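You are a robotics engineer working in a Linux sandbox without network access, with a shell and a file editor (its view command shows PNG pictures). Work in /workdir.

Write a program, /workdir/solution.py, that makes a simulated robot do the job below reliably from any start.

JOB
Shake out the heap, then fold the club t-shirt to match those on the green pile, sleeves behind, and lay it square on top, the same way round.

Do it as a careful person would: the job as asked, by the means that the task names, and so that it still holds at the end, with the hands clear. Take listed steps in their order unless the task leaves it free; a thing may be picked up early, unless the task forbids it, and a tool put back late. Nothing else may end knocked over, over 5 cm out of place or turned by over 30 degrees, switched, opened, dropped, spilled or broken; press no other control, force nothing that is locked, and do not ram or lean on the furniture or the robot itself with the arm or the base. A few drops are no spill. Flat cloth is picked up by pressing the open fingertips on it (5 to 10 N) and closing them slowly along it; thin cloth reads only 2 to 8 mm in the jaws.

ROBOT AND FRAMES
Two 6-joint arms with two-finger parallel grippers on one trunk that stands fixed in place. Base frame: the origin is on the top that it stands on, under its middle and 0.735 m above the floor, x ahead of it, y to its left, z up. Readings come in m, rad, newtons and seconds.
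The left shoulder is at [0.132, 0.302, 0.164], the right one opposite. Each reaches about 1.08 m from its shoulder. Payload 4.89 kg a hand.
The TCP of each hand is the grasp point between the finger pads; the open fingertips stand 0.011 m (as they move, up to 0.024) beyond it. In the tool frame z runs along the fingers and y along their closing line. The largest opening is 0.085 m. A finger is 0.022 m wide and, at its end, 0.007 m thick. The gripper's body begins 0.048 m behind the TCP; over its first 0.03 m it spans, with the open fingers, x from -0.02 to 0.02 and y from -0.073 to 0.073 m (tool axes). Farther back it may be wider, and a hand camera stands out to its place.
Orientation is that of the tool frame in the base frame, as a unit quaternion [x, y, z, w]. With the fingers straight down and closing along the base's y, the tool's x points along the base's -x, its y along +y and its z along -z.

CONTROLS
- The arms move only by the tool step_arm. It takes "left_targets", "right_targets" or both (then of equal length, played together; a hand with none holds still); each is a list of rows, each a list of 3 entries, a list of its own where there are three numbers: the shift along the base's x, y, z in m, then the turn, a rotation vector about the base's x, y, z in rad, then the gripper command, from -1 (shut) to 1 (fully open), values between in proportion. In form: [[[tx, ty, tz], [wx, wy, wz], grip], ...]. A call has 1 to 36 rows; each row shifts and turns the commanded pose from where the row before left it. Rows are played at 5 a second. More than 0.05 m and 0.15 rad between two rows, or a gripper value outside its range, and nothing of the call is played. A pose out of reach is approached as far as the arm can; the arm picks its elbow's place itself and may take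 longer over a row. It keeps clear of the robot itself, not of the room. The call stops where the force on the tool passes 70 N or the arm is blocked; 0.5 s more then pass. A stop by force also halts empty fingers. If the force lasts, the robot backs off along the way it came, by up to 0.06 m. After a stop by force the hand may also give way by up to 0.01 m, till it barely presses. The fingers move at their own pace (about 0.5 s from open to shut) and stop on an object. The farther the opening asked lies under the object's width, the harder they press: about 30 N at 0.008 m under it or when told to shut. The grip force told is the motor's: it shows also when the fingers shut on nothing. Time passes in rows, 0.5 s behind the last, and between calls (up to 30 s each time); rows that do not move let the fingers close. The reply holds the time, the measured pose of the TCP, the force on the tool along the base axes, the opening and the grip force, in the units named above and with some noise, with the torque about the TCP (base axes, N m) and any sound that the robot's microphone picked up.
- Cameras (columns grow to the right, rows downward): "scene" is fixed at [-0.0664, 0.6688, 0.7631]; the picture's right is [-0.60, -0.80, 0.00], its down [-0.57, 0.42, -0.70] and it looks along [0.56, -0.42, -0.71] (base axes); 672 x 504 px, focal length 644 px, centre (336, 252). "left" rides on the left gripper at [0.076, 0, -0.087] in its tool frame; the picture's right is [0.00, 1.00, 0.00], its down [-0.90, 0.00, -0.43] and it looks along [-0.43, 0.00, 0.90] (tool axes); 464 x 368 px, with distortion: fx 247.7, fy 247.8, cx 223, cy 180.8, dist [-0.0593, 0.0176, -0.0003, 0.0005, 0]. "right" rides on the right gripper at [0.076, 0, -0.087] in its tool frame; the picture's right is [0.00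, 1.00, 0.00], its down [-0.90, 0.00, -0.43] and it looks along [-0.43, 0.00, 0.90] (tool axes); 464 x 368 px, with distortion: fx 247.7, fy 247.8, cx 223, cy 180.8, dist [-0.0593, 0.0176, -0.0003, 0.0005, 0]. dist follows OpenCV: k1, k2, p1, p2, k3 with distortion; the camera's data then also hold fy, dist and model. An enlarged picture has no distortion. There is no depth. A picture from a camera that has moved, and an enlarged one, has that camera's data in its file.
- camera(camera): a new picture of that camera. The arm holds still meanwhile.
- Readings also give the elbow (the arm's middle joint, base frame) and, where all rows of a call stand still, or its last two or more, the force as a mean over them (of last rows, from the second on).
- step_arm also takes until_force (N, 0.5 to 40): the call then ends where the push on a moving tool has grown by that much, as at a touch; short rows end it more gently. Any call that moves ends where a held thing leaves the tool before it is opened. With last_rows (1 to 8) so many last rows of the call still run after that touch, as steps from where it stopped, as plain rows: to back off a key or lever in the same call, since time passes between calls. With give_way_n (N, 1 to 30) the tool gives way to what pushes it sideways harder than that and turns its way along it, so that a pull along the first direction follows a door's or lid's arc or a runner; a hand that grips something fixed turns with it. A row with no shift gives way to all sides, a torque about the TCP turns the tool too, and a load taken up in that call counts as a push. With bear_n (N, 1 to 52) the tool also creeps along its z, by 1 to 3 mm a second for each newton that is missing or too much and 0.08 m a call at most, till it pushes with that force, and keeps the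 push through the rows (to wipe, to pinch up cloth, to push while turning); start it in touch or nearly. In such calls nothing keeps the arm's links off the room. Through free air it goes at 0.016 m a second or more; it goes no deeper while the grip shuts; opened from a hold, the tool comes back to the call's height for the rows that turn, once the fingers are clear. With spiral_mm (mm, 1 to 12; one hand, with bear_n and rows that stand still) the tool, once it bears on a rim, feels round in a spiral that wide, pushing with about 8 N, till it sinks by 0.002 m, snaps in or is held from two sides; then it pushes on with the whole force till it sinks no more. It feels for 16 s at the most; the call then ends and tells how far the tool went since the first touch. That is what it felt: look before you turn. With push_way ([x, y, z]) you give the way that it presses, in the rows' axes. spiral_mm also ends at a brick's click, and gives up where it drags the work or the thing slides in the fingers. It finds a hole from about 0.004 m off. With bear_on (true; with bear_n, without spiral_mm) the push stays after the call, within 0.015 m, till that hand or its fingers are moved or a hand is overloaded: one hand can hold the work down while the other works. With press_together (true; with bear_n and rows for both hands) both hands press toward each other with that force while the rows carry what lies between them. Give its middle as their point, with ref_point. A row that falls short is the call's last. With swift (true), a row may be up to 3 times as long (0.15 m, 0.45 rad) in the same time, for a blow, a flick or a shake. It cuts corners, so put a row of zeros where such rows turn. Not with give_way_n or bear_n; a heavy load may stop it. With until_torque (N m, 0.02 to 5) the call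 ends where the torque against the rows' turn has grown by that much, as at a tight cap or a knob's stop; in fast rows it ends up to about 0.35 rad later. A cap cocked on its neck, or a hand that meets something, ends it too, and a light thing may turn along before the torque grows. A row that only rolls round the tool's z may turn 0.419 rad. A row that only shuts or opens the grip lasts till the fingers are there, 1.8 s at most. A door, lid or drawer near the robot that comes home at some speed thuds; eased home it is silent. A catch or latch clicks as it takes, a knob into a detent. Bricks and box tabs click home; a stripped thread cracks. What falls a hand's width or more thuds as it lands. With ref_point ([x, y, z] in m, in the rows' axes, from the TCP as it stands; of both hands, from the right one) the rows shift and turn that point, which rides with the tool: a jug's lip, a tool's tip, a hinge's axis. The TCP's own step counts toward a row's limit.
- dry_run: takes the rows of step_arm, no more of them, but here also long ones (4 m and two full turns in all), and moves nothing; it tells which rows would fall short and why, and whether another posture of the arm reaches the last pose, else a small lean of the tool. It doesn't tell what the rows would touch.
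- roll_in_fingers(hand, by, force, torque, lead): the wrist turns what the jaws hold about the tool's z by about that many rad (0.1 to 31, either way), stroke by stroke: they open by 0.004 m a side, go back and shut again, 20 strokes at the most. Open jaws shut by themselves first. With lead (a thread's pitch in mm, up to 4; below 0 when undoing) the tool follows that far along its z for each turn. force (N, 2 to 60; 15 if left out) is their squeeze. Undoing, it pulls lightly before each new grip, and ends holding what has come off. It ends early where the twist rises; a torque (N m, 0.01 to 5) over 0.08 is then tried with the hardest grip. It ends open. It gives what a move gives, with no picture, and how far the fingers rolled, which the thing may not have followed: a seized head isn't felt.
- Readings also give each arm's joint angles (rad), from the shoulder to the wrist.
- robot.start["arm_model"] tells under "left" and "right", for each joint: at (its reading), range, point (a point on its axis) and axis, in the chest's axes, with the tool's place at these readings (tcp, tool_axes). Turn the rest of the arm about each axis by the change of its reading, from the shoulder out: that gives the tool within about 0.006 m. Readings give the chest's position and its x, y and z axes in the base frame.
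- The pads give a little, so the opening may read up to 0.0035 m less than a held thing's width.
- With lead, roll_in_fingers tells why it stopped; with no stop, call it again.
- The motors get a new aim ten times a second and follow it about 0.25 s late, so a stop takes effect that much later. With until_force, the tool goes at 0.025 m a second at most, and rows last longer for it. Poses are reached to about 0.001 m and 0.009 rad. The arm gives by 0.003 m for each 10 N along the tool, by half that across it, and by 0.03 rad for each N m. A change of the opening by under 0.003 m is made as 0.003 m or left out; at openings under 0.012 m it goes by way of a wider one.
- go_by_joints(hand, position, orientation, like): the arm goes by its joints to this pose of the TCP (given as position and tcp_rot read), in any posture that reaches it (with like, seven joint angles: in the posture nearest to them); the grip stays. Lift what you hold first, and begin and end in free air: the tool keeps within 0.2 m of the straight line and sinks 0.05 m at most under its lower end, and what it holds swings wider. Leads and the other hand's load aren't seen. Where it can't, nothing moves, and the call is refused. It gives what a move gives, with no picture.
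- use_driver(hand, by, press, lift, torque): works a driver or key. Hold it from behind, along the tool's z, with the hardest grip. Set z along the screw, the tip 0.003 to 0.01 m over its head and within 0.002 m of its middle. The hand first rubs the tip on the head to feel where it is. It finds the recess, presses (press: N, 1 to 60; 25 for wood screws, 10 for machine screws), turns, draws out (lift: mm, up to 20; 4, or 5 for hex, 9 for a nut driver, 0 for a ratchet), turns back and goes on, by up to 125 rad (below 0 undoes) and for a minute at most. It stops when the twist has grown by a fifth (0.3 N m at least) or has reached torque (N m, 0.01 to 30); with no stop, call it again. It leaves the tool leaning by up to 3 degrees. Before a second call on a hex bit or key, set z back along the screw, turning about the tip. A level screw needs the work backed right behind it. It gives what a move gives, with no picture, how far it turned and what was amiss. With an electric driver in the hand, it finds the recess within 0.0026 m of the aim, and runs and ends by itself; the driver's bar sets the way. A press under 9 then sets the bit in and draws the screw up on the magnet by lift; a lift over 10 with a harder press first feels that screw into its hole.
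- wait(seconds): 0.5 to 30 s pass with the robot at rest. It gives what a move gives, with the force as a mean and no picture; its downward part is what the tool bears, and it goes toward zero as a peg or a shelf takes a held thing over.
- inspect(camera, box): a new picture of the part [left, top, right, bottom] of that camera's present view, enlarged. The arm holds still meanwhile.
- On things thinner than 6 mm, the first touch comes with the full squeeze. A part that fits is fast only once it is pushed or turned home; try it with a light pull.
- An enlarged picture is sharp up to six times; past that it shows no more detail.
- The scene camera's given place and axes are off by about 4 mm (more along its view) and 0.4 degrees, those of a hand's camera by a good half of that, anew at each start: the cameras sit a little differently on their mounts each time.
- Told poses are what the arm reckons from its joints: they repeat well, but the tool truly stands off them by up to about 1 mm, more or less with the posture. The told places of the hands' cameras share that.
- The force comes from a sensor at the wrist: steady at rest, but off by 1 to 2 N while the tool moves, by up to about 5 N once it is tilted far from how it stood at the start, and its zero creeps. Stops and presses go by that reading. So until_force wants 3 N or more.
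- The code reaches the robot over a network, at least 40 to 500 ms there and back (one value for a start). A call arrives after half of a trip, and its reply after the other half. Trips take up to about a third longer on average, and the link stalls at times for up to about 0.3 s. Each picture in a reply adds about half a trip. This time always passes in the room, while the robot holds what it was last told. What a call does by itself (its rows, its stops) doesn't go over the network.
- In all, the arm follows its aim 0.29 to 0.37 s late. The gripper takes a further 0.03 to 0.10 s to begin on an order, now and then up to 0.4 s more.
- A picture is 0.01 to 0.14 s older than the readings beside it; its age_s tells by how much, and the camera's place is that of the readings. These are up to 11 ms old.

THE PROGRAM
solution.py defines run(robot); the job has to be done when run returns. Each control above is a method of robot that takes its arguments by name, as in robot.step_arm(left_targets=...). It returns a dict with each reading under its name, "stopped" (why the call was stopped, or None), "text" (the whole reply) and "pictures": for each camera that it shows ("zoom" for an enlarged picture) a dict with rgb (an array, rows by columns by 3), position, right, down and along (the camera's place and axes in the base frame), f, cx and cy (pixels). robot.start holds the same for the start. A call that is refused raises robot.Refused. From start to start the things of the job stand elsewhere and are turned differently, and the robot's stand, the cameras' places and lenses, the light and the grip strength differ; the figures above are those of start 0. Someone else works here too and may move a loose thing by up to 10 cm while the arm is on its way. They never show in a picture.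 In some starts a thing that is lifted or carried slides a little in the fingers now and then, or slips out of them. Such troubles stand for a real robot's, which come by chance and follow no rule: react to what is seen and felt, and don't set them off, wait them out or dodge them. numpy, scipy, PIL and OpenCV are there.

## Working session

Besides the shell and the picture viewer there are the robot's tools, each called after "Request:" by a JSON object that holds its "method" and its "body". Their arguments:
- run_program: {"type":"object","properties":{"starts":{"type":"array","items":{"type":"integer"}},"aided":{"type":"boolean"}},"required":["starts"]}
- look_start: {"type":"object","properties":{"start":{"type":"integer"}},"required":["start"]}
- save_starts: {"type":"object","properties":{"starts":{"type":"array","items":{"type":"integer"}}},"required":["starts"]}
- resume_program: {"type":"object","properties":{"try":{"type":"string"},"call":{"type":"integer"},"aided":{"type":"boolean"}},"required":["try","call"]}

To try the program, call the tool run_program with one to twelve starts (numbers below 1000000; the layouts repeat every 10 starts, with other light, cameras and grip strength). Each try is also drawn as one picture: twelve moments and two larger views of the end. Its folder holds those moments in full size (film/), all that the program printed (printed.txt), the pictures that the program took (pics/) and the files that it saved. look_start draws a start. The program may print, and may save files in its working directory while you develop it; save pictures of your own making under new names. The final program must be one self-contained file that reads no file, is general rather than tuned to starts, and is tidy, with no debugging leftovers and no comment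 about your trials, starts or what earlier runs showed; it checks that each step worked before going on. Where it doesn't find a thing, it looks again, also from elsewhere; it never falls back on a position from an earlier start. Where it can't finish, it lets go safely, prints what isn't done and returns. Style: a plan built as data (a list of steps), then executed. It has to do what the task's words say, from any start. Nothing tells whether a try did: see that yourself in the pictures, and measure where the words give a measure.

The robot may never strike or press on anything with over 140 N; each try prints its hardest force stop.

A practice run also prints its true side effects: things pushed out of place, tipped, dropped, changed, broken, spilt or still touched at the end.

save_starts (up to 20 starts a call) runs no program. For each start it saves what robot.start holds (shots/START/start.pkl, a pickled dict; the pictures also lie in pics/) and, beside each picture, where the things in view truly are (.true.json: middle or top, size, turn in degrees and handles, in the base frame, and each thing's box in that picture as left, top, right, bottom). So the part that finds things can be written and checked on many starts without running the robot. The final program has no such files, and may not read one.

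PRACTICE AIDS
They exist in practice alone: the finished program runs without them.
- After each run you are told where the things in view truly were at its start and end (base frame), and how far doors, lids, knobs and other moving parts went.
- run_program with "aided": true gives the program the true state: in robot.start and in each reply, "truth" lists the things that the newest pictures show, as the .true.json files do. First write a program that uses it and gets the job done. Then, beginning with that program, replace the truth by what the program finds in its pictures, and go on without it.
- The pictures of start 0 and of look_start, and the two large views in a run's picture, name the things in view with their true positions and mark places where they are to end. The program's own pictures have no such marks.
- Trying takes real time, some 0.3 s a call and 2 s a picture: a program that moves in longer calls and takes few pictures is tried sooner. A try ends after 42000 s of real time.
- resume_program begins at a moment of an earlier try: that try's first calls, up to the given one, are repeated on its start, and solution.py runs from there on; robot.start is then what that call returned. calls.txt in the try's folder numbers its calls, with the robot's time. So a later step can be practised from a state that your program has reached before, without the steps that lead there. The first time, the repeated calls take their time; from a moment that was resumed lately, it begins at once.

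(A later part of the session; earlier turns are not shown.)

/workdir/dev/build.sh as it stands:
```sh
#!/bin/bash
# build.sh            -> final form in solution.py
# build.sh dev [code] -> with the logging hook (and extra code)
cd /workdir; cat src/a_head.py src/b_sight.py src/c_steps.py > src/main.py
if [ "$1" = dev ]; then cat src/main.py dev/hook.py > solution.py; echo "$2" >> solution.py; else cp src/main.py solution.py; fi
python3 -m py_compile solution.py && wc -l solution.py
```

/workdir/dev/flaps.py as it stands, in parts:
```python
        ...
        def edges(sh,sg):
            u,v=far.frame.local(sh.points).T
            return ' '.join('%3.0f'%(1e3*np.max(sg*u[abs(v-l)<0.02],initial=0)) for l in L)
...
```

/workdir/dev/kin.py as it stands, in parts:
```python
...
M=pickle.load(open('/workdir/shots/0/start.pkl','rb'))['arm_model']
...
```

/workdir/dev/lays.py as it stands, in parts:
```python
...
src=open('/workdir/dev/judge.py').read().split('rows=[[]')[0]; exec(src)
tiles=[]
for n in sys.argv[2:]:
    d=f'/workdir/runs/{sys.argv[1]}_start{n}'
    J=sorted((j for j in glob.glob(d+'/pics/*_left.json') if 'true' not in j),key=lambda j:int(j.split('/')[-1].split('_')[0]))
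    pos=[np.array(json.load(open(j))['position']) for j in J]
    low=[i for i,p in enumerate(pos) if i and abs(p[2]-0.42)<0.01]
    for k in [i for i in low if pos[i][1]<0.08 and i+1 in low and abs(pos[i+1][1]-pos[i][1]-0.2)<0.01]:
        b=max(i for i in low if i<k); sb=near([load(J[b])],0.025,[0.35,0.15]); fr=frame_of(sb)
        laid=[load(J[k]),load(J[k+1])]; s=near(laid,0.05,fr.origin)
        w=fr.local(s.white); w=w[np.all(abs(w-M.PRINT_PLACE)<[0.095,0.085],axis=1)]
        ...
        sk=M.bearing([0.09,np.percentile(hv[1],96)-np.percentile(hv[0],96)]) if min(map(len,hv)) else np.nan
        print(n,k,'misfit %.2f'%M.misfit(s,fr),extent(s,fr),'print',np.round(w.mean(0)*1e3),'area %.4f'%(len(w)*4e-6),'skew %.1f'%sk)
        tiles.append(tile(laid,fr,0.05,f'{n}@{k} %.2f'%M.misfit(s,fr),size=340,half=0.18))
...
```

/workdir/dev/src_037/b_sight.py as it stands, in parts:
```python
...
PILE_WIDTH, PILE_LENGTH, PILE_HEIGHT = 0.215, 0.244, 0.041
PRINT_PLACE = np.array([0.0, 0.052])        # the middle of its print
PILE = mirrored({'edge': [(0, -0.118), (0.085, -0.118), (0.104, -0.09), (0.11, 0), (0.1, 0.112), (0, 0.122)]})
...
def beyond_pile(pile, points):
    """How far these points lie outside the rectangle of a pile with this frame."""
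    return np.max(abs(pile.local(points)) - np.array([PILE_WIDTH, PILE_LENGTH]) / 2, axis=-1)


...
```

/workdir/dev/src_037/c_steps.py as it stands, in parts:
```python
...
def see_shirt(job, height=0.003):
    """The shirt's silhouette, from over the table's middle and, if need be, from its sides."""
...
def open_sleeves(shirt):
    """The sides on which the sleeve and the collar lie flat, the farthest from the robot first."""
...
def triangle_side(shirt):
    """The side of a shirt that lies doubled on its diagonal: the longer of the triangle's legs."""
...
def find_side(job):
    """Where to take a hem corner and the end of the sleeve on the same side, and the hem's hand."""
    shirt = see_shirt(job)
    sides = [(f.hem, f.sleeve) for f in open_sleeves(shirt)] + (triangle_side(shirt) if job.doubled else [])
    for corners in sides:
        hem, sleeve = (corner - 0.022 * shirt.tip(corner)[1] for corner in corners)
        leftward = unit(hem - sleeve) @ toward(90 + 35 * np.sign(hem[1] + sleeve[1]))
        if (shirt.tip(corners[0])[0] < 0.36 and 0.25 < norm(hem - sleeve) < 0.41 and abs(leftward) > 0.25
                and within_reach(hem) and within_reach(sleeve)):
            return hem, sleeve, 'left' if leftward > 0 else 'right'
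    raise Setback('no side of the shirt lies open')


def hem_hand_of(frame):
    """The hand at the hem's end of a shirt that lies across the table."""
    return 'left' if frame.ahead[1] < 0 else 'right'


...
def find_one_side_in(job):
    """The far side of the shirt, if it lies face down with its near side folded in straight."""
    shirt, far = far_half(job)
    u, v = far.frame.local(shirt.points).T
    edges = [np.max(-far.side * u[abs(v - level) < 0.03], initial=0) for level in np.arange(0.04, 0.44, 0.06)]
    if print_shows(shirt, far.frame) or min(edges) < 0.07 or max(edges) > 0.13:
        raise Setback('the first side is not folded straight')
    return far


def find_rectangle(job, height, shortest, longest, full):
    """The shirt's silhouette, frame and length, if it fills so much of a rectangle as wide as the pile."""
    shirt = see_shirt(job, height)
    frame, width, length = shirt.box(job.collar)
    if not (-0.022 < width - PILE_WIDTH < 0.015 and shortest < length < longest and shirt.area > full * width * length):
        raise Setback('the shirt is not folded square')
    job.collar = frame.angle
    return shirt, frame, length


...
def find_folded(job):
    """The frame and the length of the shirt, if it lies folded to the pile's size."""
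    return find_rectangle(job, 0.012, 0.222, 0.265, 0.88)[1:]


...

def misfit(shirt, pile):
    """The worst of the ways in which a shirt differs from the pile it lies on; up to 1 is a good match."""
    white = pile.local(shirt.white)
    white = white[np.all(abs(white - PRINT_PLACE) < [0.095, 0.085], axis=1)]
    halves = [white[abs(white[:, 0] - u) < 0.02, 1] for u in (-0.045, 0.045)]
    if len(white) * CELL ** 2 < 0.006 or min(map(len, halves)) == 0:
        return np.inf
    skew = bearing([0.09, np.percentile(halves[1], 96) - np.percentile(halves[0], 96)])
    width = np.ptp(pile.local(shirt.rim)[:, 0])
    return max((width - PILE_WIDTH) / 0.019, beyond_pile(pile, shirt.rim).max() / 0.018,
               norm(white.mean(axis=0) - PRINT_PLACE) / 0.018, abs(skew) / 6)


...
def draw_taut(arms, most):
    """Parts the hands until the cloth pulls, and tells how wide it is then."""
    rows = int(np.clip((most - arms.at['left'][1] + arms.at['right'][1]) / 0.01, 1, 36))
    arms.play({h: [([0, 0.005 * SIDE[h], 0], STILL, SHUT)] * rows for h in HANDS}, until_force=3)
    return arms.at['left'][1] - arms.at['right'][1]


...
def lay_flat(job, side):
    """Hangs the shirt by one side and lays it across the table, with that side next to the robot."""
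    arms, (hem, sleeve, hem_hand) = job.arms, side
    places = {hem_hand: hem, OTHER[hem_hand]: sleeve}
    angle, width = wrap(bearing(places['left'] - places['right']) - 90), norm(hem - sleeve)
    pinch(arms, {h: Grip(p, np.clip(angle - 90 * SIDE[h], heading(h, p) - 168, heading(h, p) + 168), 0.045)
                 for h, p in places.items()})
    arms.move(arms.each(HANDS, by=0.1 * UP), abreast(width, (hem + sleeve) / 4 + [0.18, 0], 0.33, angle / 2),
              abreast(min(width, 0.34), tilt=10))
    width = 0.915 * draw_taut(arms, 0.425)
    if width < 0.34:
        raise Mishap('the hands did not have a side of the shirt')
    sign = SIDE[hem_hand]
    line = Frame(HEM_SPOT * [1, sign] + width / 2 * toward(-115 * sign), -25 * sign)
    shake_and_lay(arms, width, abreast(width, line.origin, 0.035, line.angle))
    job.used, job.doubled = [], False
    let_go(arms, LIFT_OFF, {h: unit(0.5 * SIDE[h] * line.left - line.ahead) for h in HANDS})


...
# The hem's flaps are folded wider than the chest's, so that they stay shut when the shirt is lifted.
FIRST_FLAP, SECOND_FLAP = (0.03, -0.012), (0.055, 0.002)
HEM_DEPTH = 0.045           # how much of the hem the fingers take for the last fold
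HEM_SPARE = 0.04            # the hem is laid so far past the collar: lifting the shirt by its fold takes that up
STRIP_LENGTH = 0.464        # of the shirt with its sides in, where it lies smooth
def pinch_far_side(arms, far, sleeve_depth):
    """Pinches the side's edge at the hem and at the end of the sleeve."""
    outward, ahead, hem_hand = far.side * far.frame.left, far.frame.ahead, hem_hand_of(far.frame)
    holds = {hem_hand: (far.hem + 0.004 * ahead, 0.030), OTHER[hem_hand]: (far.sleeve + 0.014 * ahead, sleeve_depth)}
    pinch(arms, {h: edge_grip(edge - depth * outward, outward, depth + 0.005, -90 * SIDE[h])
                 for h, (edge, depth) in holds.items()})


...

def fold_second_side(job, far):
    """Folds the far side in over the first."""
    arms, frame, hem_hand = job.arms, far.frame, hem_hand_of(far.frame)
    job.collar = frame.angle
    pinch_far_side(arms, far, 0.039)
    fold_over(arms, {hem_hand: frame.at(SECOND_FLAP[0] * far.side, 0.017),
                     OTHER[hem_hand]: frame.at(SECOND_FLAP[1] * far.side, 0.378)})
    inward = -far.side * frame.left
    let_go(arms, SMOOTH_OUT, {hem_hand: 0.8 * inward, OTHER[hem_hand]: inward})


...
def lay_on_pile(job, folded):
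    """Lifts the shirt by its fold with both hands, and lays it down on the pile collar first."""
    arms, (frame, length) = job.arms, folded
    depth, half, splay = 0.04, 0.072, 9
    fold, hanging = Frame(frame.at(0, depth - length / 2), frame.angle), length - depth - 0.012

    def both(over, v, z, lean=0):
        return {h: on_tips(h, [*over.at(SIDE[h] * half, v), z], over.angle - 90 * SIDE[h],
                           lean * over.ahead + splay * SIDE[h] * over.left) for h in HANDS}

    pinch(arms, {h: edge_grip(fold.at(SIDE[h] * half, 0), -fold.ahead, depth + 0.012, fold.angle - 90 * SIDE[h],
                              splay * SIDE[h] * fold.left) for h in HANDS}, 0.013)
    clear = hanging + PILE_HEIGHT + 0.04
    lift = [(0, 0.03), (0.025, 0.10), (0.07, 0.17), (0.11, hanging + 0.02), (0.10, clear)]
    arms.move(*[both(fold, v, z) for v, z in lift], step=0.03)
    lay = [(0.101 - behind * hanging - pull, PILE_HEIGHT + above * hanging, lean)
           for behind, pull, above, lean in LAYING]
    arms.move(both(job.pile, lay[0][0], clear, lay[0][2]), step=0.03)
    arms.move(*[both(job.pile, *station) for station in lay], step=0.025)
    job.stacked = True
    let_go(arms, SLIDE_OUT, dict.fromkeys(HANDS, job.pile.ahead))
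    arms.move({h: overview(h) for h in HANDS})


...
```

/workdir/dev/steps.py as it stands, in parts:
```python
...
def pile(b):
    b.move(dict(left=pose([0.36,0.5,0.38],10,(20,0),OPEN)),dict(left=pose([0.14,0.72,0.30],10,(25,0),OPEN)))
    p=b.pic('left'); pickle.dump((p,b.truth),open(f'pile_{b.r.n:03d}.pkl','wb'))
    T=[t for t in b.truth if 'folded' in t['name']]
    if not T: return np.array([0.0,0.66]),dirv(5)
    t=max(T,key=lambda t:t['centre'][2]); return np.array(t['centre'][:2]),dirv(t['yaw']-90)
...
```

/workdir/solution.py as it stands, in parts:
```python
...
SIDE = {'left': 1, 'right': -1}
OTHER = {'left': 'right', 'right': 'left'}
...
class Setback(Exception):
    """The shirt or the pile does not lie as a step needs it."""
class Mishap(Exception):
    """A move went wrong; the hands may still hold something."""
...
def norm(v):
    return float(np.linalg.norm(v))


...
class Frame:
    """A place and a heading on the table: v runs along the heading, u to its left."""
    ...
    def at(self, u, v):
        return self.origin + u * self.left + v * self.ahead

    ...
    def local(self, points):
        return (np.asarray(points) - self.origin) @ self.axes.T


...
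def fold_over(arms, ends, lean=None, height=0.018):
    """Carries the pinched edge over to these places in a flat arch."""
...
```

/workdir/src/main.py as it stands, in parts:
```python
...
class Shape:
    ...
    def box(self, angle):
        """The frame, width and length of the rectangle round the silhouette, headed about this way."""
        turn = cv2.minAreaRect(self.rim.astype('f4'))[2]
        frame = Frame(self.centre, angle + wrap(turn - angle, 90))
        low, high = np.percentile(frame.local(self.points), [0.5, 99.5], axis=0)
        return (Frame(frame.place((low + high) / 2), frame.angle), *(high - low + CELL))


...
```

```bash
cd /workdir && python3 - <<'EOF'
import re
p='src/c_steps.py'; s=open(p).read()
def rep(a,b):
    global s
    assert s.count(a)==1,(s.count(a),a); s=s.replace(a,b)
rep('''    """Where to take a hem corner and the end of the sleeve on the same side, and the hem's hand."""
    shirt = see_shirt(job)
    sides = [(f.hem, f.sleeve) for f in open_sleeves(shirt)] + (triangle_side(shirt) if job.doubled else [])
    for corners in sides:
''','''    """Where to take one side's hem corner and sleeve end, the hem's hand, and how long that side has to prove."""
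    shirt = see_shirt(job)
    sides = [((f.hem, f.sleeve), 0.345) for f in open_sleeves(shirt)]
    sides += [(corners, 0.372) for corners in triangle_side(shirt) if job.doubled]
    for corners, least in sides:
''')
rep("return hem, sleeve, 'left' if leftward > 0 else 'right'","return hem, sleeve, 'left' if leftward > 0 else 'right', least")
rep("arms, (hem, sleeve, hem_hand) = job.arms, side","arms, (hem, sleeve, hem_hand, least) = job.arms, side")
rep('''    width = 0.915 * draw_taut(arms, 0.425)
    if width < 0.34:
        raise Mishap('the hands did not have a side of the shirt')
    sign = SIDE[hem_hand]
''','''    taut = draw_taut(arms, 0.425)
    if taut < least:
        raise Mishap('the hands did not have a side of the shirt')
    width, sign = max(0.915 * taut, 0.34), SIDE[hem_hand]
''')
rep('''    """The far side of the shirt, if it lies face down with its near side folded in straight."""''',
    '''    """The far side of a shirt that lies face down with its near side in, and that fold's distance from the middle."""''')
rep("min(edges) < 0.07 or max(edges) > 0.13:\n        raise Setback('the first side is not folded straight')\n    return far\n",
    "min(edges) < 0.065 or max(edges) > 0.125:\n        raise Setback('the first side is not folded straight')\n    return far, np.mean(edges[3:])\n")
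rep("-0.022 < width - PILE_WIDTH < 0.015","-0.03 < width - PILE_WIDTH < 0.012")
rep("find_rectangle(job, 0.012, 0.222, 0.265, 0.88)","find_rectangle(job, 0.012, 0.215, 0.26, 0.88)")
rep('''def misfit(shirt, pile):''','''def sticking_out(shirt, angle):
    """How far anything stands out past the main line of its edge, on a folded shirt that is headed this way."""
    u, v = Frame(shirt.centre, angle).local(shirt.points).T
    places = np.linspace(-0.09, 0.09, 37)
    return max(out.max() - np.median([out[abs(along - place) < 0.003].max(initial=0) for place in places])
               for along, out in ((u, v), (u, -v), (v, u), (v, -u)))


def misfit(shirt, pile):''')
rep('''    width = np.ptp(pile.local(shirt.rim)[:, 0])
    return max((width - PILE_WIDTH) / 0.019, beyond_pile(pile, shirt.rim).max() / 0.018,
               norm(white.mean(axis=0) - PRINT_PLACE) / 0.018, abs(skew) / 6)
''','''    oversize = np.ptp(pile.local(shirt.rim), axis=0) - [PILE_WIDTH, PILE_LENGTH]
    return max(abs(oversize).max() / 0.02, beyond_pile(pile, shirt.rim).max() / 0.018, abs(skew) / 6,
               sticking_out(shirt, pile.angle - skew) / 0.015, norm(white.mean(axis=0) - PRINT_PLACE) / 0.018)
''')
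rep("FIRST_FLAP, SECOND_FLAP = (0.03, -0.012), (0.055, 0.002)\n","FIRST_FLAP, SECOND_FLAP = (0.023, -0.019), (0.044, -0.01)\nFOLD_LINE = 0.105           # how far from the middle the chest is to be folded\n")
rep("HEM_SPARE = 0.04            #","HEM_SPARE = 0.026           #")
rep('''def fold_second_side(job, far):
    """Folds the far side in over the first."""
    arms, frame, hem_hand = job.arms, far.frame, hem_hand_of(far.frame)
    job.collar = frame.angle
    pinch_far_side(arms, far, 0.039)
    fold_over(arms, {hem_hand: frame.at(SECOND_FLAP[0] * far.side, 0.017),
                     OTHER[hem_hand]: frame.at(SECOND_FLAP[1] * far.side, 0.378)})
''','''def fold_second_side(job, one_side_in):
    """Folds the far side in over the first: the wider the first has left the shirt, the farther."""
    arms, (far, first_fold) = job.arms, one_side_in
    frame, hem_hand = far.frame, hem_hand_of(far.frame)
    hem, sleeve = far.side * (np.array(SECOND_FLAP) - np.clip(first_fold - FOLD_LINE, -0.012, 0.012))
    job.collar = frame.angle
    pinch_far_side(arms, far, 0.039)
    fold_over(arms, {hem_hand: frame.at(hem, 0.017), OTHER[hem_hand]: frame.at(sleeve, 0.378)})
''')
rep("length - depth - 0.012","length - depth - 0.003")
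open(p,'w').write(s)
p='src/b_sight.py'; s=open(p).read(); rep("np.array([0.0, 0.052])","np.array([0.0, 0.045])"); open(p,'w').write(s)
EOF
dev/build.sh && awk 'length>120' solution.py
sed -i "s/'skew %.1f'%sk)/'skew %.1f'%sk,'stick %.1f (unturned %.1f)'%(1e3*M.sticking_out(s,fr.angle-sk),1e3*M.sticking_out(s,fr.angle)))/" dev/lays.py && python3 dev/lays.py 037 60 61 62 63 64 65 66 67 68 69; cp dev/final_037.py solution.py
```

```text
1210 solution.py
60 18 misfit 1.93 [-107, 111, -132, 126] print [ 3. 53.] area 0.0091 skew -2.5 stick 29.0 (unturned 26.1)
61 63 misfit 1.02 [-114, 106, -118, 124] print [-5. 49.] area 0.0090 skew 4.3 stick 15.3 (unturned 11.8)
62 16 misfit 1.68 [-112, 118, -127, 125] print [ 6. 43.] area 0.0091 skew -4.5 stick 25.3 (unturned 19.1)
63 41 misfit 0.82 [-108, 122, -117, 122] print [ 5. 41.] area 0.0087 skew 2.9 stick 11.4 (unturned 14.4)
64 30 misfit 1.01 [-124, 111, -127, 122] print [-1. 56.] area 0.0086 skew -2.1 stick 9.0 (unturned 8.6)
64 67 misfit 1.56 [-132, 114, -125, 121] print [ 3. 44.] area 0.0085 skew 4.2 stick 22.4 (unturned 18.2)
64 87 misfit 2.96 [-150, 124, -127, 126] print [11. 45.] area 0.0087 skew 5.7 stick 22.0 (unturned 16.7)
64 110 misfit 0.71 [-108, 117, -126, 125] print [ 3. 51.] area 0.0084 skew 1.6 stick 10.7 (unturned 10.0)
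65 20 misfit 0.63 [-112, 114, -123, 124] print [ 6. 53.] area 0.0091 skew 1.9 stick 9.5 (unturned 10.1)
66 29 misfit 1.57 [-107, 107, -128, 120] print [-3. 47.] area 0.0103 skew -4.7 stick 23.5 (unturned 18.3)
67 28 misfit 1.57 [-115, 114, -134, 120] print [ 3. 47.] area 0.0096 skew -0.6 stick 23.5 (unturned 22.1)
68 35 misfit 1.00 [-114, 120, -123, 127] print [ 2. 51.] area 0.0088 skew -2.2 stick 9.0 (unturned 10.7)
68 55 misfit 1.34 [-122, 120, -114, 125] print [-8. 51.] area 0.0086 skew -2.6 stick 8.7 (unturned 9.6)
68 95 misfit 1.41 [-130, 114, -112, 124] print [ 2. 48.] area 0.0089 skew -0.7 stick 11.6 (unturned 9.8)
68 123 misfit 0.65 [-114, 114, -118, 127] print [ 5. 46.] area 0.0090 skew -1.8 stick 8.5 (unturned 9.9)
69 18 misfit 0.85 [-101, 108, -127, 124] print [10. 53.] area 0.0089 skew -1.1 stick 12.7 (unturned 12.1)
```

```bash
cd /workdir && python3 - <<'EOF'
s=open('dev/lays.py').read()
s=s.replace("'stick %.1f (unturned %.1f)'%(1e3*M.sticking_out(s,fr.angle-sk),1e3*M.sticking_out(s,fr.angle))","'box %.1f (%.1f) ts %.1f unturned %.1f'%(1e3*M.sticking_out(s,s.box(fr.angle)[0].angle),s.box(fr.angle)[0].angle-fr.angle,ts(s,fr),1e3*M.sticking_out(s,fr.angle))")
s=s.replace("tiles=[]\n","""tiles=[]
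from scipy import stats
def ts(s,fr):
    u,v=fr.local(s.points).T; pl=np.linspace(-0.09,0.09,37); m=0
    for al,out in ((u,v),(u,-v),(v,u),(v,-u)):
        e=np.array([out[abs(al-p)<0.003].max(initial=0) for p in pl]); k=stats.theilslopes(e,pl)[0]
        m=max(m,(out-k*al).max()-np.median(e-k*pl))
    return m*1e3
""")
open('/tmp/lays2.py','w').write(s)
EOF
python3 /tmp/lays2.py 037 60 61 62 63 64 65 66 67 68 69 | sed 's/print.*skew/skew/'
```

```text
60 18 misfit 1.93 [-107, 111, -132, 126] skew -2.5 box 21.8 (-2.9) ts 8.8 unturned 26.1
61 63 misfit 1.02 [-114, 106, -118, 124] skew 4.3 box 9.7 (1.4) ts 11.7 unturned 11.8
62 16 misfit 1.68 [-112, 118, -127, 125] skew -4.5 box 18.1 (-3.7) ts 23.3 unturned 19.1
63 41 misfit 0.82 [-108, 122, -117, 122] skew 2.9 box 12.0 (-2.3) ts 10.0 unturned 14.4
64 30 misfit 1.01 [-124, 111, -127, 122] skew -2.1 box 8.6 (1.7) ts 9.9 unturned 8.6
64 67 misfit 1.56 [-132, 114, -125, 121] skew 4.2 box 18.0 (-0.4) ts 7.8 unturned 18.2
64 87 misfit 2.96 [-150, 124, -127, 126] skew 5.7 box 18.3 (-1.4) ts 8.9 unturned 16.7
64 110 misfit 0.71 [-108, 117, -126, 125] skew 1.6 box 10.2 (-0.1) ts 10.2 unturned 10.0
65 20 misfit 0.63 [-112, 114, -123, 124] skew 1.9 box 10.0 (-0.4) ts 10.0 unturned 10.1
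66 29 misfit 1.57 [-107, 107, -128, 120] skew -4.7 box 19.8 (1.5) ts 11.0 unturned 18.3
67 28 misfit 1.57 [-115, 114, -134, 120] skew -0.6 box 17.0 (-2.7) ts 11.7 unturned 22.1
68 35 misfit 1.00 [-114, 120, -123, 127] skew -2.2 box 8.9 (1.7) ts 10.7 unturned 10.7
68 55 misfit 1.34 [-122, 120, -114, 125] skew -2.6 box 7.5 (2.2) ts 8.5 unturned 9.6
68 95 misfit 1.41 [-130, 114, -112, 124] skew -0.7 box 12.0 (0.9) ts 7.9 unturned 9.8
68 123 misfit 0.65 [-114, 114, -118, 127] skew -1.8 box 8.5 (0.6) ts 10.0 unturned 9.9
69 18 misfit 0.85 [-101, 108, -127, 124] skew -1.1 box 12.0 (-0.1) ts 7.9 unturned 12.1
```

```bash
cd /workdir && python3 - <<'EOF'
p='src/c_steps.py'; s=open(p).read()
def rep(a,b):
    global s
    assert s.count(a)==1,(s.count(a),a); s=s.replace(a,b)
rep("u, v = Frame(shirt.centre, angle).local(shirt.points).T","u, v = shirt.box(angle)[0].local(shirt.points).T")
rep("on a folded shirt that is headed this way.","on a folded shirt headed about this way.")
rep("sticking_out(shirt, pile.angle - skew)","sticking_out(shirt, pile.angle)")
open(p,'w').write(s)
s=open('dev/lays.py').read()
s=s.replace("'stick %.1f (unturned %.1f)'%(1e3*M.sticking_out(s,fr.angle-sk),1e3*M.sticking_out(s,fr.angle))","'stick %.1f'%(1e3*M.sticking_out(s,fr.angle))")
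open('dev/lays.py','w').write(s)
EOF
cat dev/mock2.py
```

```text
"""mock2.py START DIAG MIRROR [FAILCALL]: kinematic mock with rendered pictures"""
import sys,os,pickle,glob,copy,numpy as np,cv2,importlib.util
sys.path.insert(0,'/workdir/dev')
from kin import *
from lib import load
from scipy import ndimage
HANDS=('left','right')
def module():
    sp=importlib.util.spec_from_file_location('solution','/workdir/solution.py'); m=importlib.util.module_from_spec(sp); sp.loader.exec_module(m); return m
def picture_map(m,P,h=0.003,near=None):
    S=m.shapes(P,h); s=S[0] if near is None else min(S,key=lambda s:m.norm(s.centre-near))
    im=np.zeros(s.mask.shape,'u1'); im[s.mask]=1; c=np.round((s.white-m.CORNER)/m.CELL).astype(int); im[c[:,0],c[:,1]]=2; return im
def moved(m,im,a,b):
    src=(a.place(b.local(m.TABLE))-m.CORNER)/m.CELL
    return cv2.remap(im,src[...,1].astype('f4'),src[...,0].astype('f4'),cv2.INTER_NEAREST)
def mirror(m,im):
    src=(m.TABLE*[1,-1]-m.CORNER)/m.CELL
    return cv2.remap(im,src[...,1].astype('f4'),src[...,0].astype('f4'),cv2.INTER_NEAREST)
class Mock:
    class Refused(Exception): pass
    def __init__(s,m,n):
        s.m=m; s.start=st=pickle.load(open(f'/workdir/shots/{n%10}/start.pkl','rb'))
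        s.q={h:np.array(st[h+'_joint angles']) for h in HANDS}; s.o={h:0.085 for h in HANDS}; s.t=0; s.hang=0.47; s.rays=None; s.calls=0; s.probe=None; s.tag=''
    def reply(s):
        r={'stopped':None,'text':'','time_s':round(s.t,1),'pictures':{}}
        for h in HANDS:
            P,Q,pts,_=fk(h,s.q[h]); r.update({h+'_position':P.tolist(),h+'_tcp_rot':Rot.from_matrix(Q).as_quat().tolist(),h+'_contact_force':[0,0,0],h+'_opening':round(s.o[h],4)})
        H=[np.array(r[h+'_position']) for h in HANDS if s.o[h]<0.02]; s.top=max(H,key=lambda p:p[2]) if H else None
        return r
    def step_arm(s,left_targets=None,right_targets=None,**o):
        k=3 if o.get('swift') else 1
        T={h:v for h,v in (('left',left_targets),('right',right_targets)) if v}
        assert len({len(v) for v in T.values()})==1
        cur={h:(lambda r:[r[0],Rot.from_matrix(r[1])])(fk(h,s.q[h])) for h in T}; worst={h:[0,0] for h in T}; near={}
        rows=next(iter(T.values())); assert 1<=len(rows)<=36
        for i in range(len(rows)):
            for h in T:
                t,w,g=T[h][i]
                assert np.linalg.norm(t)<=0.05*k+1e-9 and -1<=g<=1,(t,g)
                assert np.linalg.norm(w)<=0.15*k+1e-9,w
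                cur[h]=[cur[h][0]+t,Rot.from_rotvec(w)*cur[h][1]]; q,e=ik(h,*cur[h],s.q[h]); worst[h]=[max(worst[h][0],e),max(worst[h][1],np.abs(q-s.q[h]).max())]; s.q[h]=q; s.o[h]=max(0.004,(g+1)/2*0.085)
            for n,v in clearances(s.q,s.o).items():
                if v<(-0.008 if 'window' in n else 0.012 if 'table' in n else 0.025): near[n]=min(near.get(n,1),round(float(v),3))
        r=s.reply(); where=' '.join(f"{h[0]}:{s.m.r3(r[h+'_position'])}" for h in T)
        for h in T:
            if worst[h][0]>0.003 or worst[h][1]>0.4*k: sys.stdout.write(f'MOCK {s.tag} {h} err %.3f jump %.2f {where}\n'%tuple(worst[h]))
        if near: sys.stdout.write(f'MOCK {s.tag} near {near} {where}\n')
        s.t+=0.2*len(rows)+0.8; s.calls+=1; r['time_s']=round(s.t,1); return r
    def wait(s,seconds): s.t+=seconds+0.3; return s.reply()
    def camera(s,camera):
        m=s.m; s.t+=0.4; r=s.reply(); p=dict(s.start['pictures'][camera]); p['rgb']=np.full_like(p['rgb'],120)
        P,Q,_,_=fk(camera,s.q[camera]); p.update(position=P+Q@[0.076,0,-0.087],right=Q@[0,1,0],down=Q@[-0.9025,0,-0.4305],along=Q@[-0.4305,0,0.9025])
        if s.top is not None:
            for z in np.arange(0,s.hang,0.004):
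                x=s.top-[0,0,z]; u,v=m.project(p,x); d=(x-p['position'])@p['along']
                if d>0.05: cv2.circle(p['rgb'],(int(u),int(v)),int(min(z,s.hang-z)*0.3*248/d)+1,(25,70,45),-1)
        else:
            w=m.rays(p); job=s.job[0]
            pile=m.Frame(job.pile.origin+[0.004,-0.002],job.pile.angle+1.5) if job.pushed else s.pile
            for im,h in ((s.shirt,0.005),(moved(m,s.pile_map,s.pile0,pile),0.045 if job.stacked else 0.025)):
                c=((p['position']+w*((h-p['position'][2])/np.minimum(w[...,2],-1e-3))[...,None])[...,:2]-m.CORNER)/m.CELL
                k=cv2.remap(im,c[...,1].astype('f4'),c[...,0].astype('f4'),cv2.INTER_NEAREST); p['rgb'][k==1]=(25,70,45); p['rgb'][k==2]=230
            v,u=np.indices(p['rgb'].shape[:2]); p['rgb'][(v>220)&(abs(u-p['cx'])>85)|(v>340)]=30
        r['pictures']={camera:p}; return r
def setup(n,diag,flip):
    m=module(); m.PRINT_PLACE[1]=0.05; r=Mock(m,n); R='/workdir/runs/'
    top=lambda g:picture_map(m,pickle.load(open(sorted(glob.glob(R+g))[0],'rb'))[0]); M=(lambda im:mirror(m,im)) if flip else (lambda im:im)
    p,T=pickle.load(open(sorted(glob.glob(R+'022*/pile_*.pkl'))[0],'rb')); r.pile0=m.Frame((0.057,0.632),2); r.pile_map=picture_map(m,[p],0.025,r.pile0.origin)
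    T=[t for t in pickle.load(open(R+f'006_start{n}/truth.pkl','rb')) if isinstance(t,dict) and 'folded' in t.get('name','')] if 0 else None
    r.pile=m.Frame(*[((0.057,0.632),2),((0.007,0.645),19),((0.014,0.645),14),((0.061,0.662),-1),((0.056,0.651),1),((0.015,0.676),1),((0.11,0.658),2),((0.012,0.671),4),((0.016,0.643),20),((0.077,0.65),3)][n%10])
    r.shirt=picture_map(m,[load(R+f'006_start{n}/pics/002_left.png')],0.01,np.array([0.3,0.45]))
    half=top('014_start0/top_*half.pkl'); hf=m.Frame((0.2,-0.118),-97)
    after=dict(shake_out=[top(f'011_start{d}/top_*diag.pkl') for d in diag],lay_flat=[M(top('011_start0/top_036*')),M(top('011_start0/top_049*'))],fold_first_side=[M(top('014_start0/top_*near.pkl'))],
      fold_second_side=[M(top('014_start0/top_*far.pkl'))],fold_in_half=[M(half)],set_aside=[moved(m,half,hf,m.Frame(m.WAITING_SPOT,2))],lay_on_pile=[half*0])
    r.job=[]
    def wrap(f):
        def g(job,x):
            r.tag=f.__name__; r.hang=0.47; f(job,x); L=after.get(f.__name__); r.tag+='+'
            if L: r.shirt=L.pop(0) if len(L)>1 else L[0]
        return g
    m.PLAN[:]=[s._replace(do=s.do and wrap(s.do)) for s in m.PLAN]
    J=m.Job.__init__
    def init(self,robot): J(self,robot); r.job.append(self)
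    m.Job.__init__=init
    H=m.hand_over
    def ho(*a): H(*a); r.hang=0.54
    m.hand_over=ho
    return m,r
if __name__=='__main__':
    n,diag,flip=int(sys.argv[1]),sys.argv[2],int(sys.argv[3]); os.makedirs(f'/tmp/mock{n}',exist_ok=True); os.chdir(f'/tmp/mock{n}')
    if os.path.exists('log.txt'): os.remove('log.txt')
    m,r=setup(n,diag,flip); m.run(r); print('sim time',r.t)
```

```bash
cd /workdir && sed -i "s#\[load(R+f'006_start{n}/pics/002_left.png')\]#[load(sorted(glob.glob(R+f'037_start6{n}/pics/*_left.png'))[3])]#" dev/mock2.py && dev/build.sh dev "" && (timeout 500 python3 dev/mock2.py 0 0 0 > /tmp/a.txt 2>&1 & timeout 500 python3 dev/mock2.py 3 0 1 > /tmp/b.txt 2>&1; wait); tail -12 /tmp/a.txt; echo ---; tail -12 /tmp/b.txt; grep -h "= find_one_side_in\|= find_side" /tmp/mock0/log.txt | cut -c1-160; cp dev/final_037.py solution.py
```

```text
1293 solution.py
MOCK shake_out near {'left.cam-shoulder': 0.022} l:[-.075,.21,.04] r:[.314,-.222,.04]
Cannot turn it over and fold one side in yet: the shirt does not lie flat.
MOCK lay_on_pile near {'right.w2-upper': 0.024} l:[.217,-.042,.033] r:[.225,-.192,.033]
MOCK lay_on_pile near {'right.w2-upper': 0.024} l:[.243,-.04,.033] r:[.251,-.19,.033]
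The shirt lies folded on the pile.
real 20 calls 139
sim time 327.1999999999999
---
MOCK shake_out near {'left.cam-shoulder': 0.022} l:[-.075,.21,.04] r:[.314,-.222,.04]
Cannot turn it over and fold one side in yet: the shirt does not lie flat.
MOCK lay_on_pile near {'right.w2-upper': 0.024} l:[.217,-.042,.033] r:[.225,-.192,.033]
MOCK lay_on_pile near {'right.w2-upper': 0.024} l:[.243,-.04,.033] r:[.251,-.19,.033]
The shirt lies folded on the pile.
real 20 calls 139
sim time 324.19999999999993
  = find_side c30 ([-.051,.17] [.265,.232] left .345) 
  = find_side c43 ([.404,.077] [.458,-.225] left .345) 
  = find_one_side_in c65 ((F([.246,.152],-100.0) 1 [.418,.11] [.456,-.251]) .109) 
```

```bash
cd /workdir && dev/build.sh && cp solution.py dev/final_038.py && rm -rf dev/src_038 && cp -r src dev/src_038 && awk 'length>120' solution.py; diff dev/final_037.py solution.py | grep '^>'
```

```text
1210 solution.py
> PRINT_PLACE = np.array([0.0, 0.045])        # the middle of its print
>     """Where to take one side's hem corner and sleeve end, the hem's hand, and how long that side has to prove."""
>     sides = [((f.hem, f.sleeve), 0.345) for f in open_sleeves(shirt)]
>     sides += [(corners, 0.372) for corners in triangle_side(shirt) if job.doubled]
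>     for corners, least in sides:
>             return hem, sleeve, 'left' if leftward > 0 else 'right', least
>     """The far side of a shirt that lies face down with its near side in, and that fold's distance from the middle."""
>     if print_shows(shirt, far.frame) or min(edges) < 0.065 or max(edges) > 0.125:
>     return far, np.mean(edges[3:])
>     if not (-0.03 < width - PILE_WIDTH < 0.012 and shortest < length < longest and shirt.area > full * width * length):
>     return find_rectangle(job, 0.012, 0.215, 0.26, 0.88)[1:]
> def sticking_out(shirt, angle):
>     """How far anything stands out past the main line of its edge, on a folded shirt headed about this way."""
>     u, v = shirt.box(angle)[0].local(shirt.points).T
>     places = np.linspace(-0.09, 0.09, 37)
>     return max(out.max() - np.median([out[abs(along - place) < 0.003].max(initial=0) for place in places])
>                for along, out in ((u, v), (u, -v), (v, u), (v, -u)))
> 
> 
>     oversize = np.ptp(pile.local(shirt.rim), axis=0) - [PILE_WIDTH, PILE_LENGTH]
>     return max(abs(oversize).max() / 0.02, beyond_pile(pile, shirt.rim).max() / 0.018, abs(skew) / 6,
>                sticking_out(shirt, pile.angle) / 0.015, norm(white.mean(axis=0) - PRINT_PLACE) / 0.018)
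>     arms, (hem, sleeve, hem_hand, least) = job.arms, side
>     taut = draw_taut(arms, 0.425)
>     if taut < least:
>     width, sign = max(0.915 * taut, 0.34), SIDE[hem_hand]
> FIRST_FLAP, SECOND_FLAP = (0.023, -0.019), (0.044, -0.01)
> FOLD_LINE = 0.105           # how far from the middle the chest is to be folded
> HEM_SPARE = 0.026           # the hem is laid so far past the collar: lifting the shirt by its fold takes that up
> def fold_second_side(job, one_side_in):
>     """Folds the far side in over the first: the wider the first has left the shirt, the farther."""
>     arms, (far, first_fold) = job.arms, one_side_in
>     frame, hem_hand = far.frame, hem_hand_of(far.frame)
>     hem, sleeve = far.side * (np.array(SECOND_FLAP) - np.clip(first_fold - FOLD_LINE, -0.012, 0.012))
>     fold_over(arms, {hem_hand: frame.at(hem, 0.017), OTHER[hem_hand]: frame.at(sleeve, 0.378)})
>     fold, hanging = Frame(frame.at(0, depth - length / 2), frame.angle), length - depth - 0.003
```

Request:
{"method": "run_program", "body": {"starts": [70,71,72,73,74,78], "aided": false}}

```text
start 70: the program ran to its end; ended at 355 s after 139 calls; force stops 0; side effects: none; picture: runs/038_start70/film.png
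truly, at the start (base frame, m): green club t-shirt middle [0.289, 0.454, 0.03], its own corners (two of the hem, then the upper outer ends) [[0.239, 0.517, 0.002], [0.264, 0.437, 0.005], [0.229, 0.392, 0.001], [0.298, 0.558, 0.001]], the middle of its top edge [0.354, 0.376, 0.009], 17% lying open
truly, at the end (base frame, m): green club t-shirt middle [0.063, 0.63, 0.055], its own corners (two of the hem, then the upper outer ends) [[-0.058, 0.545, 0.049], [-0.049, 0.664, 0.06], [0.038, 0.59, 0.056], [0.008, 0.644, 0.06]], the middle of its top edge [-0.056, 0.636, 0.051], 28% lying open
Cannot turn it over and fold one side in yet: the shirt does not lie open and face up.
The shirt lies folded on the pile.

start 71: the program ran to its end; ended at 369 s after 139 calls; force stops 0; side effects: none; picture: runs/038_start71/film.png
truly, at the start (base frame, m): green club t-shirt middle [0.296, 0.457, 0.03], its own corners (two of the hem, then the upper outer ends) [[0.335, 0.527, 0.002], [0.271, 0.474, 0.005], [0.216, 0.489, 0.001], [0.396, 0.488, 0.001]], the middle of its top edge [0.249, 0.367, 0.009], 17% lying open
truly, at the end (base frame, m): green club t-shirt middle [0.014, 0.643, 0.054], its own corners (two of the hem, then the upper outer ends) [[-0.095, 0.555, 0.047], [-0.113, 0.632, 0.053], [0.017, 0.594, 0.05], [-0.007, 0.668, 0.061]], the middle of its top edge [-0.103, 0.617, 0.049], 28% lying open
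Cannot turn it over and fold one side in yet: the shirt does not lie open and face up.
The shirt lies folded on the pile.

start 72: the program ran to its end; ended at 727 s after 248 calls; force stops 0; side effects: none; picture: runs/038_start72/film.png
truly, at the start (base frame, m): green club t-shirt middle [0.292, 0.456, 0.03], its own corners (two of the hem, then the upper outer ends) [[0.279, 0.535, 0.002], [0.262, 0.454, 0.005], [0.209, 0.432, 0.001], [0.351, 0.543, 0.001]], the middle of its top edge [0.31, 0.356, 0.009], 18% lying open
truly, at the end (base frame, m): green club t-shirt middle [0.019, 0.645, 0.055], its own corners (two of the hem, then the upper outer ends) [[-0.07, 0.546, 0.043], [-0.095, 0.668, 0.051], [-0.001, 0.594, 0.047], [-0.02, 0.664, 0.066]], the middle of its top edge [-0.097, 0.613, 0.043], 28% lying open
Cannot turn it over and fold one side in yet: the shirt does not lie flat.
Cannot turn it over and fold one side in yet: the shirt does not lie flat.
Failed to lay the shirt flat: the cloth slipped from the fingers.
Cannot lay the shirt flat yet: no side of the shirt lies open.
Cannot lay the shirt flat yet: no side of the shirt lies open.
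Cannot turn it over and fold one side in yet: the shirt does not lie flat.
Cannot turn it over and fold one side in yet: the shirt does not lie open and face up.
The shirt lies folded on the pile.

start 73: the program ran to its end; ended at 315 s after 126 calls; force stops 0; side effects: none; picture: runs/038_start73/film.png
truly, at the start (base frame, m): green club t-shirt middle [0.296, 0.457, 0.03], its own corners (two of the hem, then the upper outer ends) [[0.331, 0.529, 0.002], [0.27, 0.473, 0.005], [0.214, 0.485, 0.001], [0.394, 0.494, 0.001]], the middle of its top edge [0.253, 0.365, 0.009], 18% lying open
truly, at the end (base frame, m): green club t-shirt middle [0.065, 0.663, 0.054], its own corners (two of the hem, then the upper outer ends) [[-0.051, 0.587, 0.045], [-0.047, 0.722, 0.048], [0.027, 0.644, 0.058], [0.03, 0.703, 0.057]], the middle of its top edge [-0.058, 0.671, 0.043], 30% lying open
The shirt lies folded on the pile.

start 74: the program ran to its end; ended at 536 s after 204 calls; force stops 0; side effects: none; picture: runs/038_start74/film.png
truly, at the start (base frame, m): green club t-shirt middle [0.296, 0.443, 0.03], its own corners (two of the hem, then the upper outer ends) [[0.286, 0.364, 0.002], [0.326, 0.437, 0.005], [0.383, 0.443, 0.001], [0.216, 0.377, 0.001]], the middle of its top edge [0.307, 0.544, 0.009], 18% lying open
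truly, at the end (base frame, m): green club t-shirt middle [0.058, 0.648, 0.053], its own corners (two of the hem, then the upper outer ends) [[-0.047, 0.592, 0.053], [-0.063, 0.726, 0.05], [0.015, 0.609, 0.047], [0.027, 0.673, 0.059]], the middle of its top edge [-0.064, 0.652, 0.043], 29% lying open
Cannot lay the shirt flat yet: no side of the shirt lies open.
Cannot turn it over and fold one side in yet: the shirt does not lie flat.
Cannot lay the shirt flat yet: no side of the shirt lies open.
Cannot turn it over and fold one side in yet: the shirt does not lie open and face up.
The shirt lies folded on the pile.

start 78: the program ran to its end; ended at 1089 s after 417 calls; force stops 0; side effects: none; picture: runs/038_start78/film.png
truly, at the start (base frame, m): green club t-shirt middle [0.301, 0.453, 0.03], its own corners (two of the hem, then the upper outer ends) [[0.381, 0.458, 0.002], [0.302, 0.483, 0.005], [0.284, 0.537, 0.001], [0.382, 0.387, 0.001]], the middle of its top edge [0.2, 0.444, 0.009], 18% lying open
truly, at the end (base frame, m): green club t-shirt middle [0.025, 0.64, 0.053], its own corners (two of the hem, then the upper outer ends) [[-0.073, 0.55, 0.053], [-0.099, 0.627, 0.056], [0.001, 0.583, 0.052], [0.003, 0.66, 0.065]], the middle of its top edge [-0.087, 0.609, 0.054], 28% lying open
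Cannot turn it over and fold one side in yet: the shirt does not lie flat.
Cannot turn it over and fold one side in yet: the shirt does not lie flat.
Cannot turn it over and fold one side in yet: the shirt does not lie flat.
Cannot turn it over and fold one side in yet: the shirt does not lie flat.
Cannot lay the shirt flat yet: it has been tried often enough.
Cannot turn it over and fold one side in yet: the shirt does not lie open and face up.
Cannot see that it lies square yet: the shirt does not lie square on the pile.
Cannot turn it over and fold one side in yet: the shirt does not lie flat.
Cannot lay the shirt flat yet: no side of the shirt lies open.
Cannot turn it over and fold one side in yet: the shirt does not lie flat.
Cannot lay the shirt flat yet: no side of the shirt lies open.
Cannot turn it over and fold one side in yet: the shirt does not lie open and face up.
The shirt lies folded on the pile.
```

```bash
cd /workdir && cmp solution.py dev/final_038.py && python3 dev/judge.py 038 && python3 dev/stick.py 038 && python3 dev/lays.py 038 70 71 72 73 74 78
```

```text
70 bare [-104, 106, -118, 118] laid [-110, 106, -126, 126] size 216 252 print [ 3. 47.] (bare [-4. 52.] ) | end [-116, 111, -127, 121] moved 1 mm 0.9 deg
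71 bare [-104, 106, -116, 118] laid [-104, 106, -122, 122] size 210 244 print [ 9. 47.] (bare [-3. 54.] ) | end [-108, 107, -124, 119] moved 3 mm 0.7 deg
72 bare [-107, 107, -118, 118] laid [-108, 106, -124, 122] size 214 246 print [ 4. 37.] (bare [-6. 54.] ) | end [-113, 115, -125, 119] moved 4 mm 1.4 deg
73 bare [-103, 105, -113, 117] laid [-106, 119, -117, 121] size 225 238 print [ 4. 39.] (bare [-1. 56.] ) | end [-115, 113, -120, 116] moved 2 mm 0.2 deg
74 bare [-105, 107, -119, 117] laid [-112, 111, -125, 125] size 223 250 print [ 5. 40.] (bare [-5. 54.] ) | end [-112, 113, -130, 119] moved 4 mm 1.3 deg
78 bare [-104, 106, -118, 117] laid [-104, 110, -120, 123] size 214 243 print [12. 49.] (bare [-5. 54.] ) | end [-108, 107, -124, 119] moved 4 mm 1.1 deg
70 PILE  turn -0.5  beyond median edge [6 2 5 3]  beyond 2% [10  7 10  8]  beyond 8cm body  6  fill 0.91
70 shirt turn -2.0  beyond median edge [4 3 8 3]  beyond 2% [ 9  7 14  8]  beyond 8cm body 16  fill 0.90
71 shirt turn -4.5  beyond median edge [8 2 8 2]  beyond 2% [ 8  6 14  6]  beyond 8cm body 14  fill 0.93
72 shirt turn  1.0  beyond median edge [ 2  3 10  3]  beyond 2% [ 6  7 14  8]  beyond 8cm body 18  fill 0.91
73 shirt turn -6.0  beyond median edge [ 5  3 11  4]  beyond 2% [10  7 13  8]  beyond 8cm body 12  fill 0.91
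74 shirt turn  0.0  beyond median edge [ 2  6 12  2]  beyond 2% [ 8 10 16  6]  beyond 8cm body 16  fill 0.90
78 shirt turn  2.5  beyond median edge [5 2 7 1]  beyond 2% [ 9  7 12  6]  beyond 8cm body 12  fill 0.91
70 18 misfit 0.53 [-110, 106, -126, 126] print [ 3. 47.] area 0.0086 skew 2.7 stick 7.9
71 18 misfit 0.49 [-104, 106, -122, 122] print [ 9. 47.] area 0.0094 skew 0.4 stick 6.5
72 35 misfit 0.69 [-108, 106, -124, 122] print [ 4. 37.] area 0.0095 skew -1.6 stick 10.3
73 16 misfit 0.67 [-106, 119, -117, 121] print [ 4. 39.] area 0.0095 skew -0.5 stick 10.0
74 28 misfit 0.82 [-112, 111, -125, 125] print [ 5. 40.] area 0.0092 skew 2.7 stick 12.4
78 29 misfit 1.30 [-103, 110, -136, 124] print [ 3. 46.] area 0.0090 skew 2.0 stick 19.4
78 63 misfit 0.71 [-104, 110, -120, 123] print [12. 49.] area 0.0089 skew -3.9 stick 6.7
```

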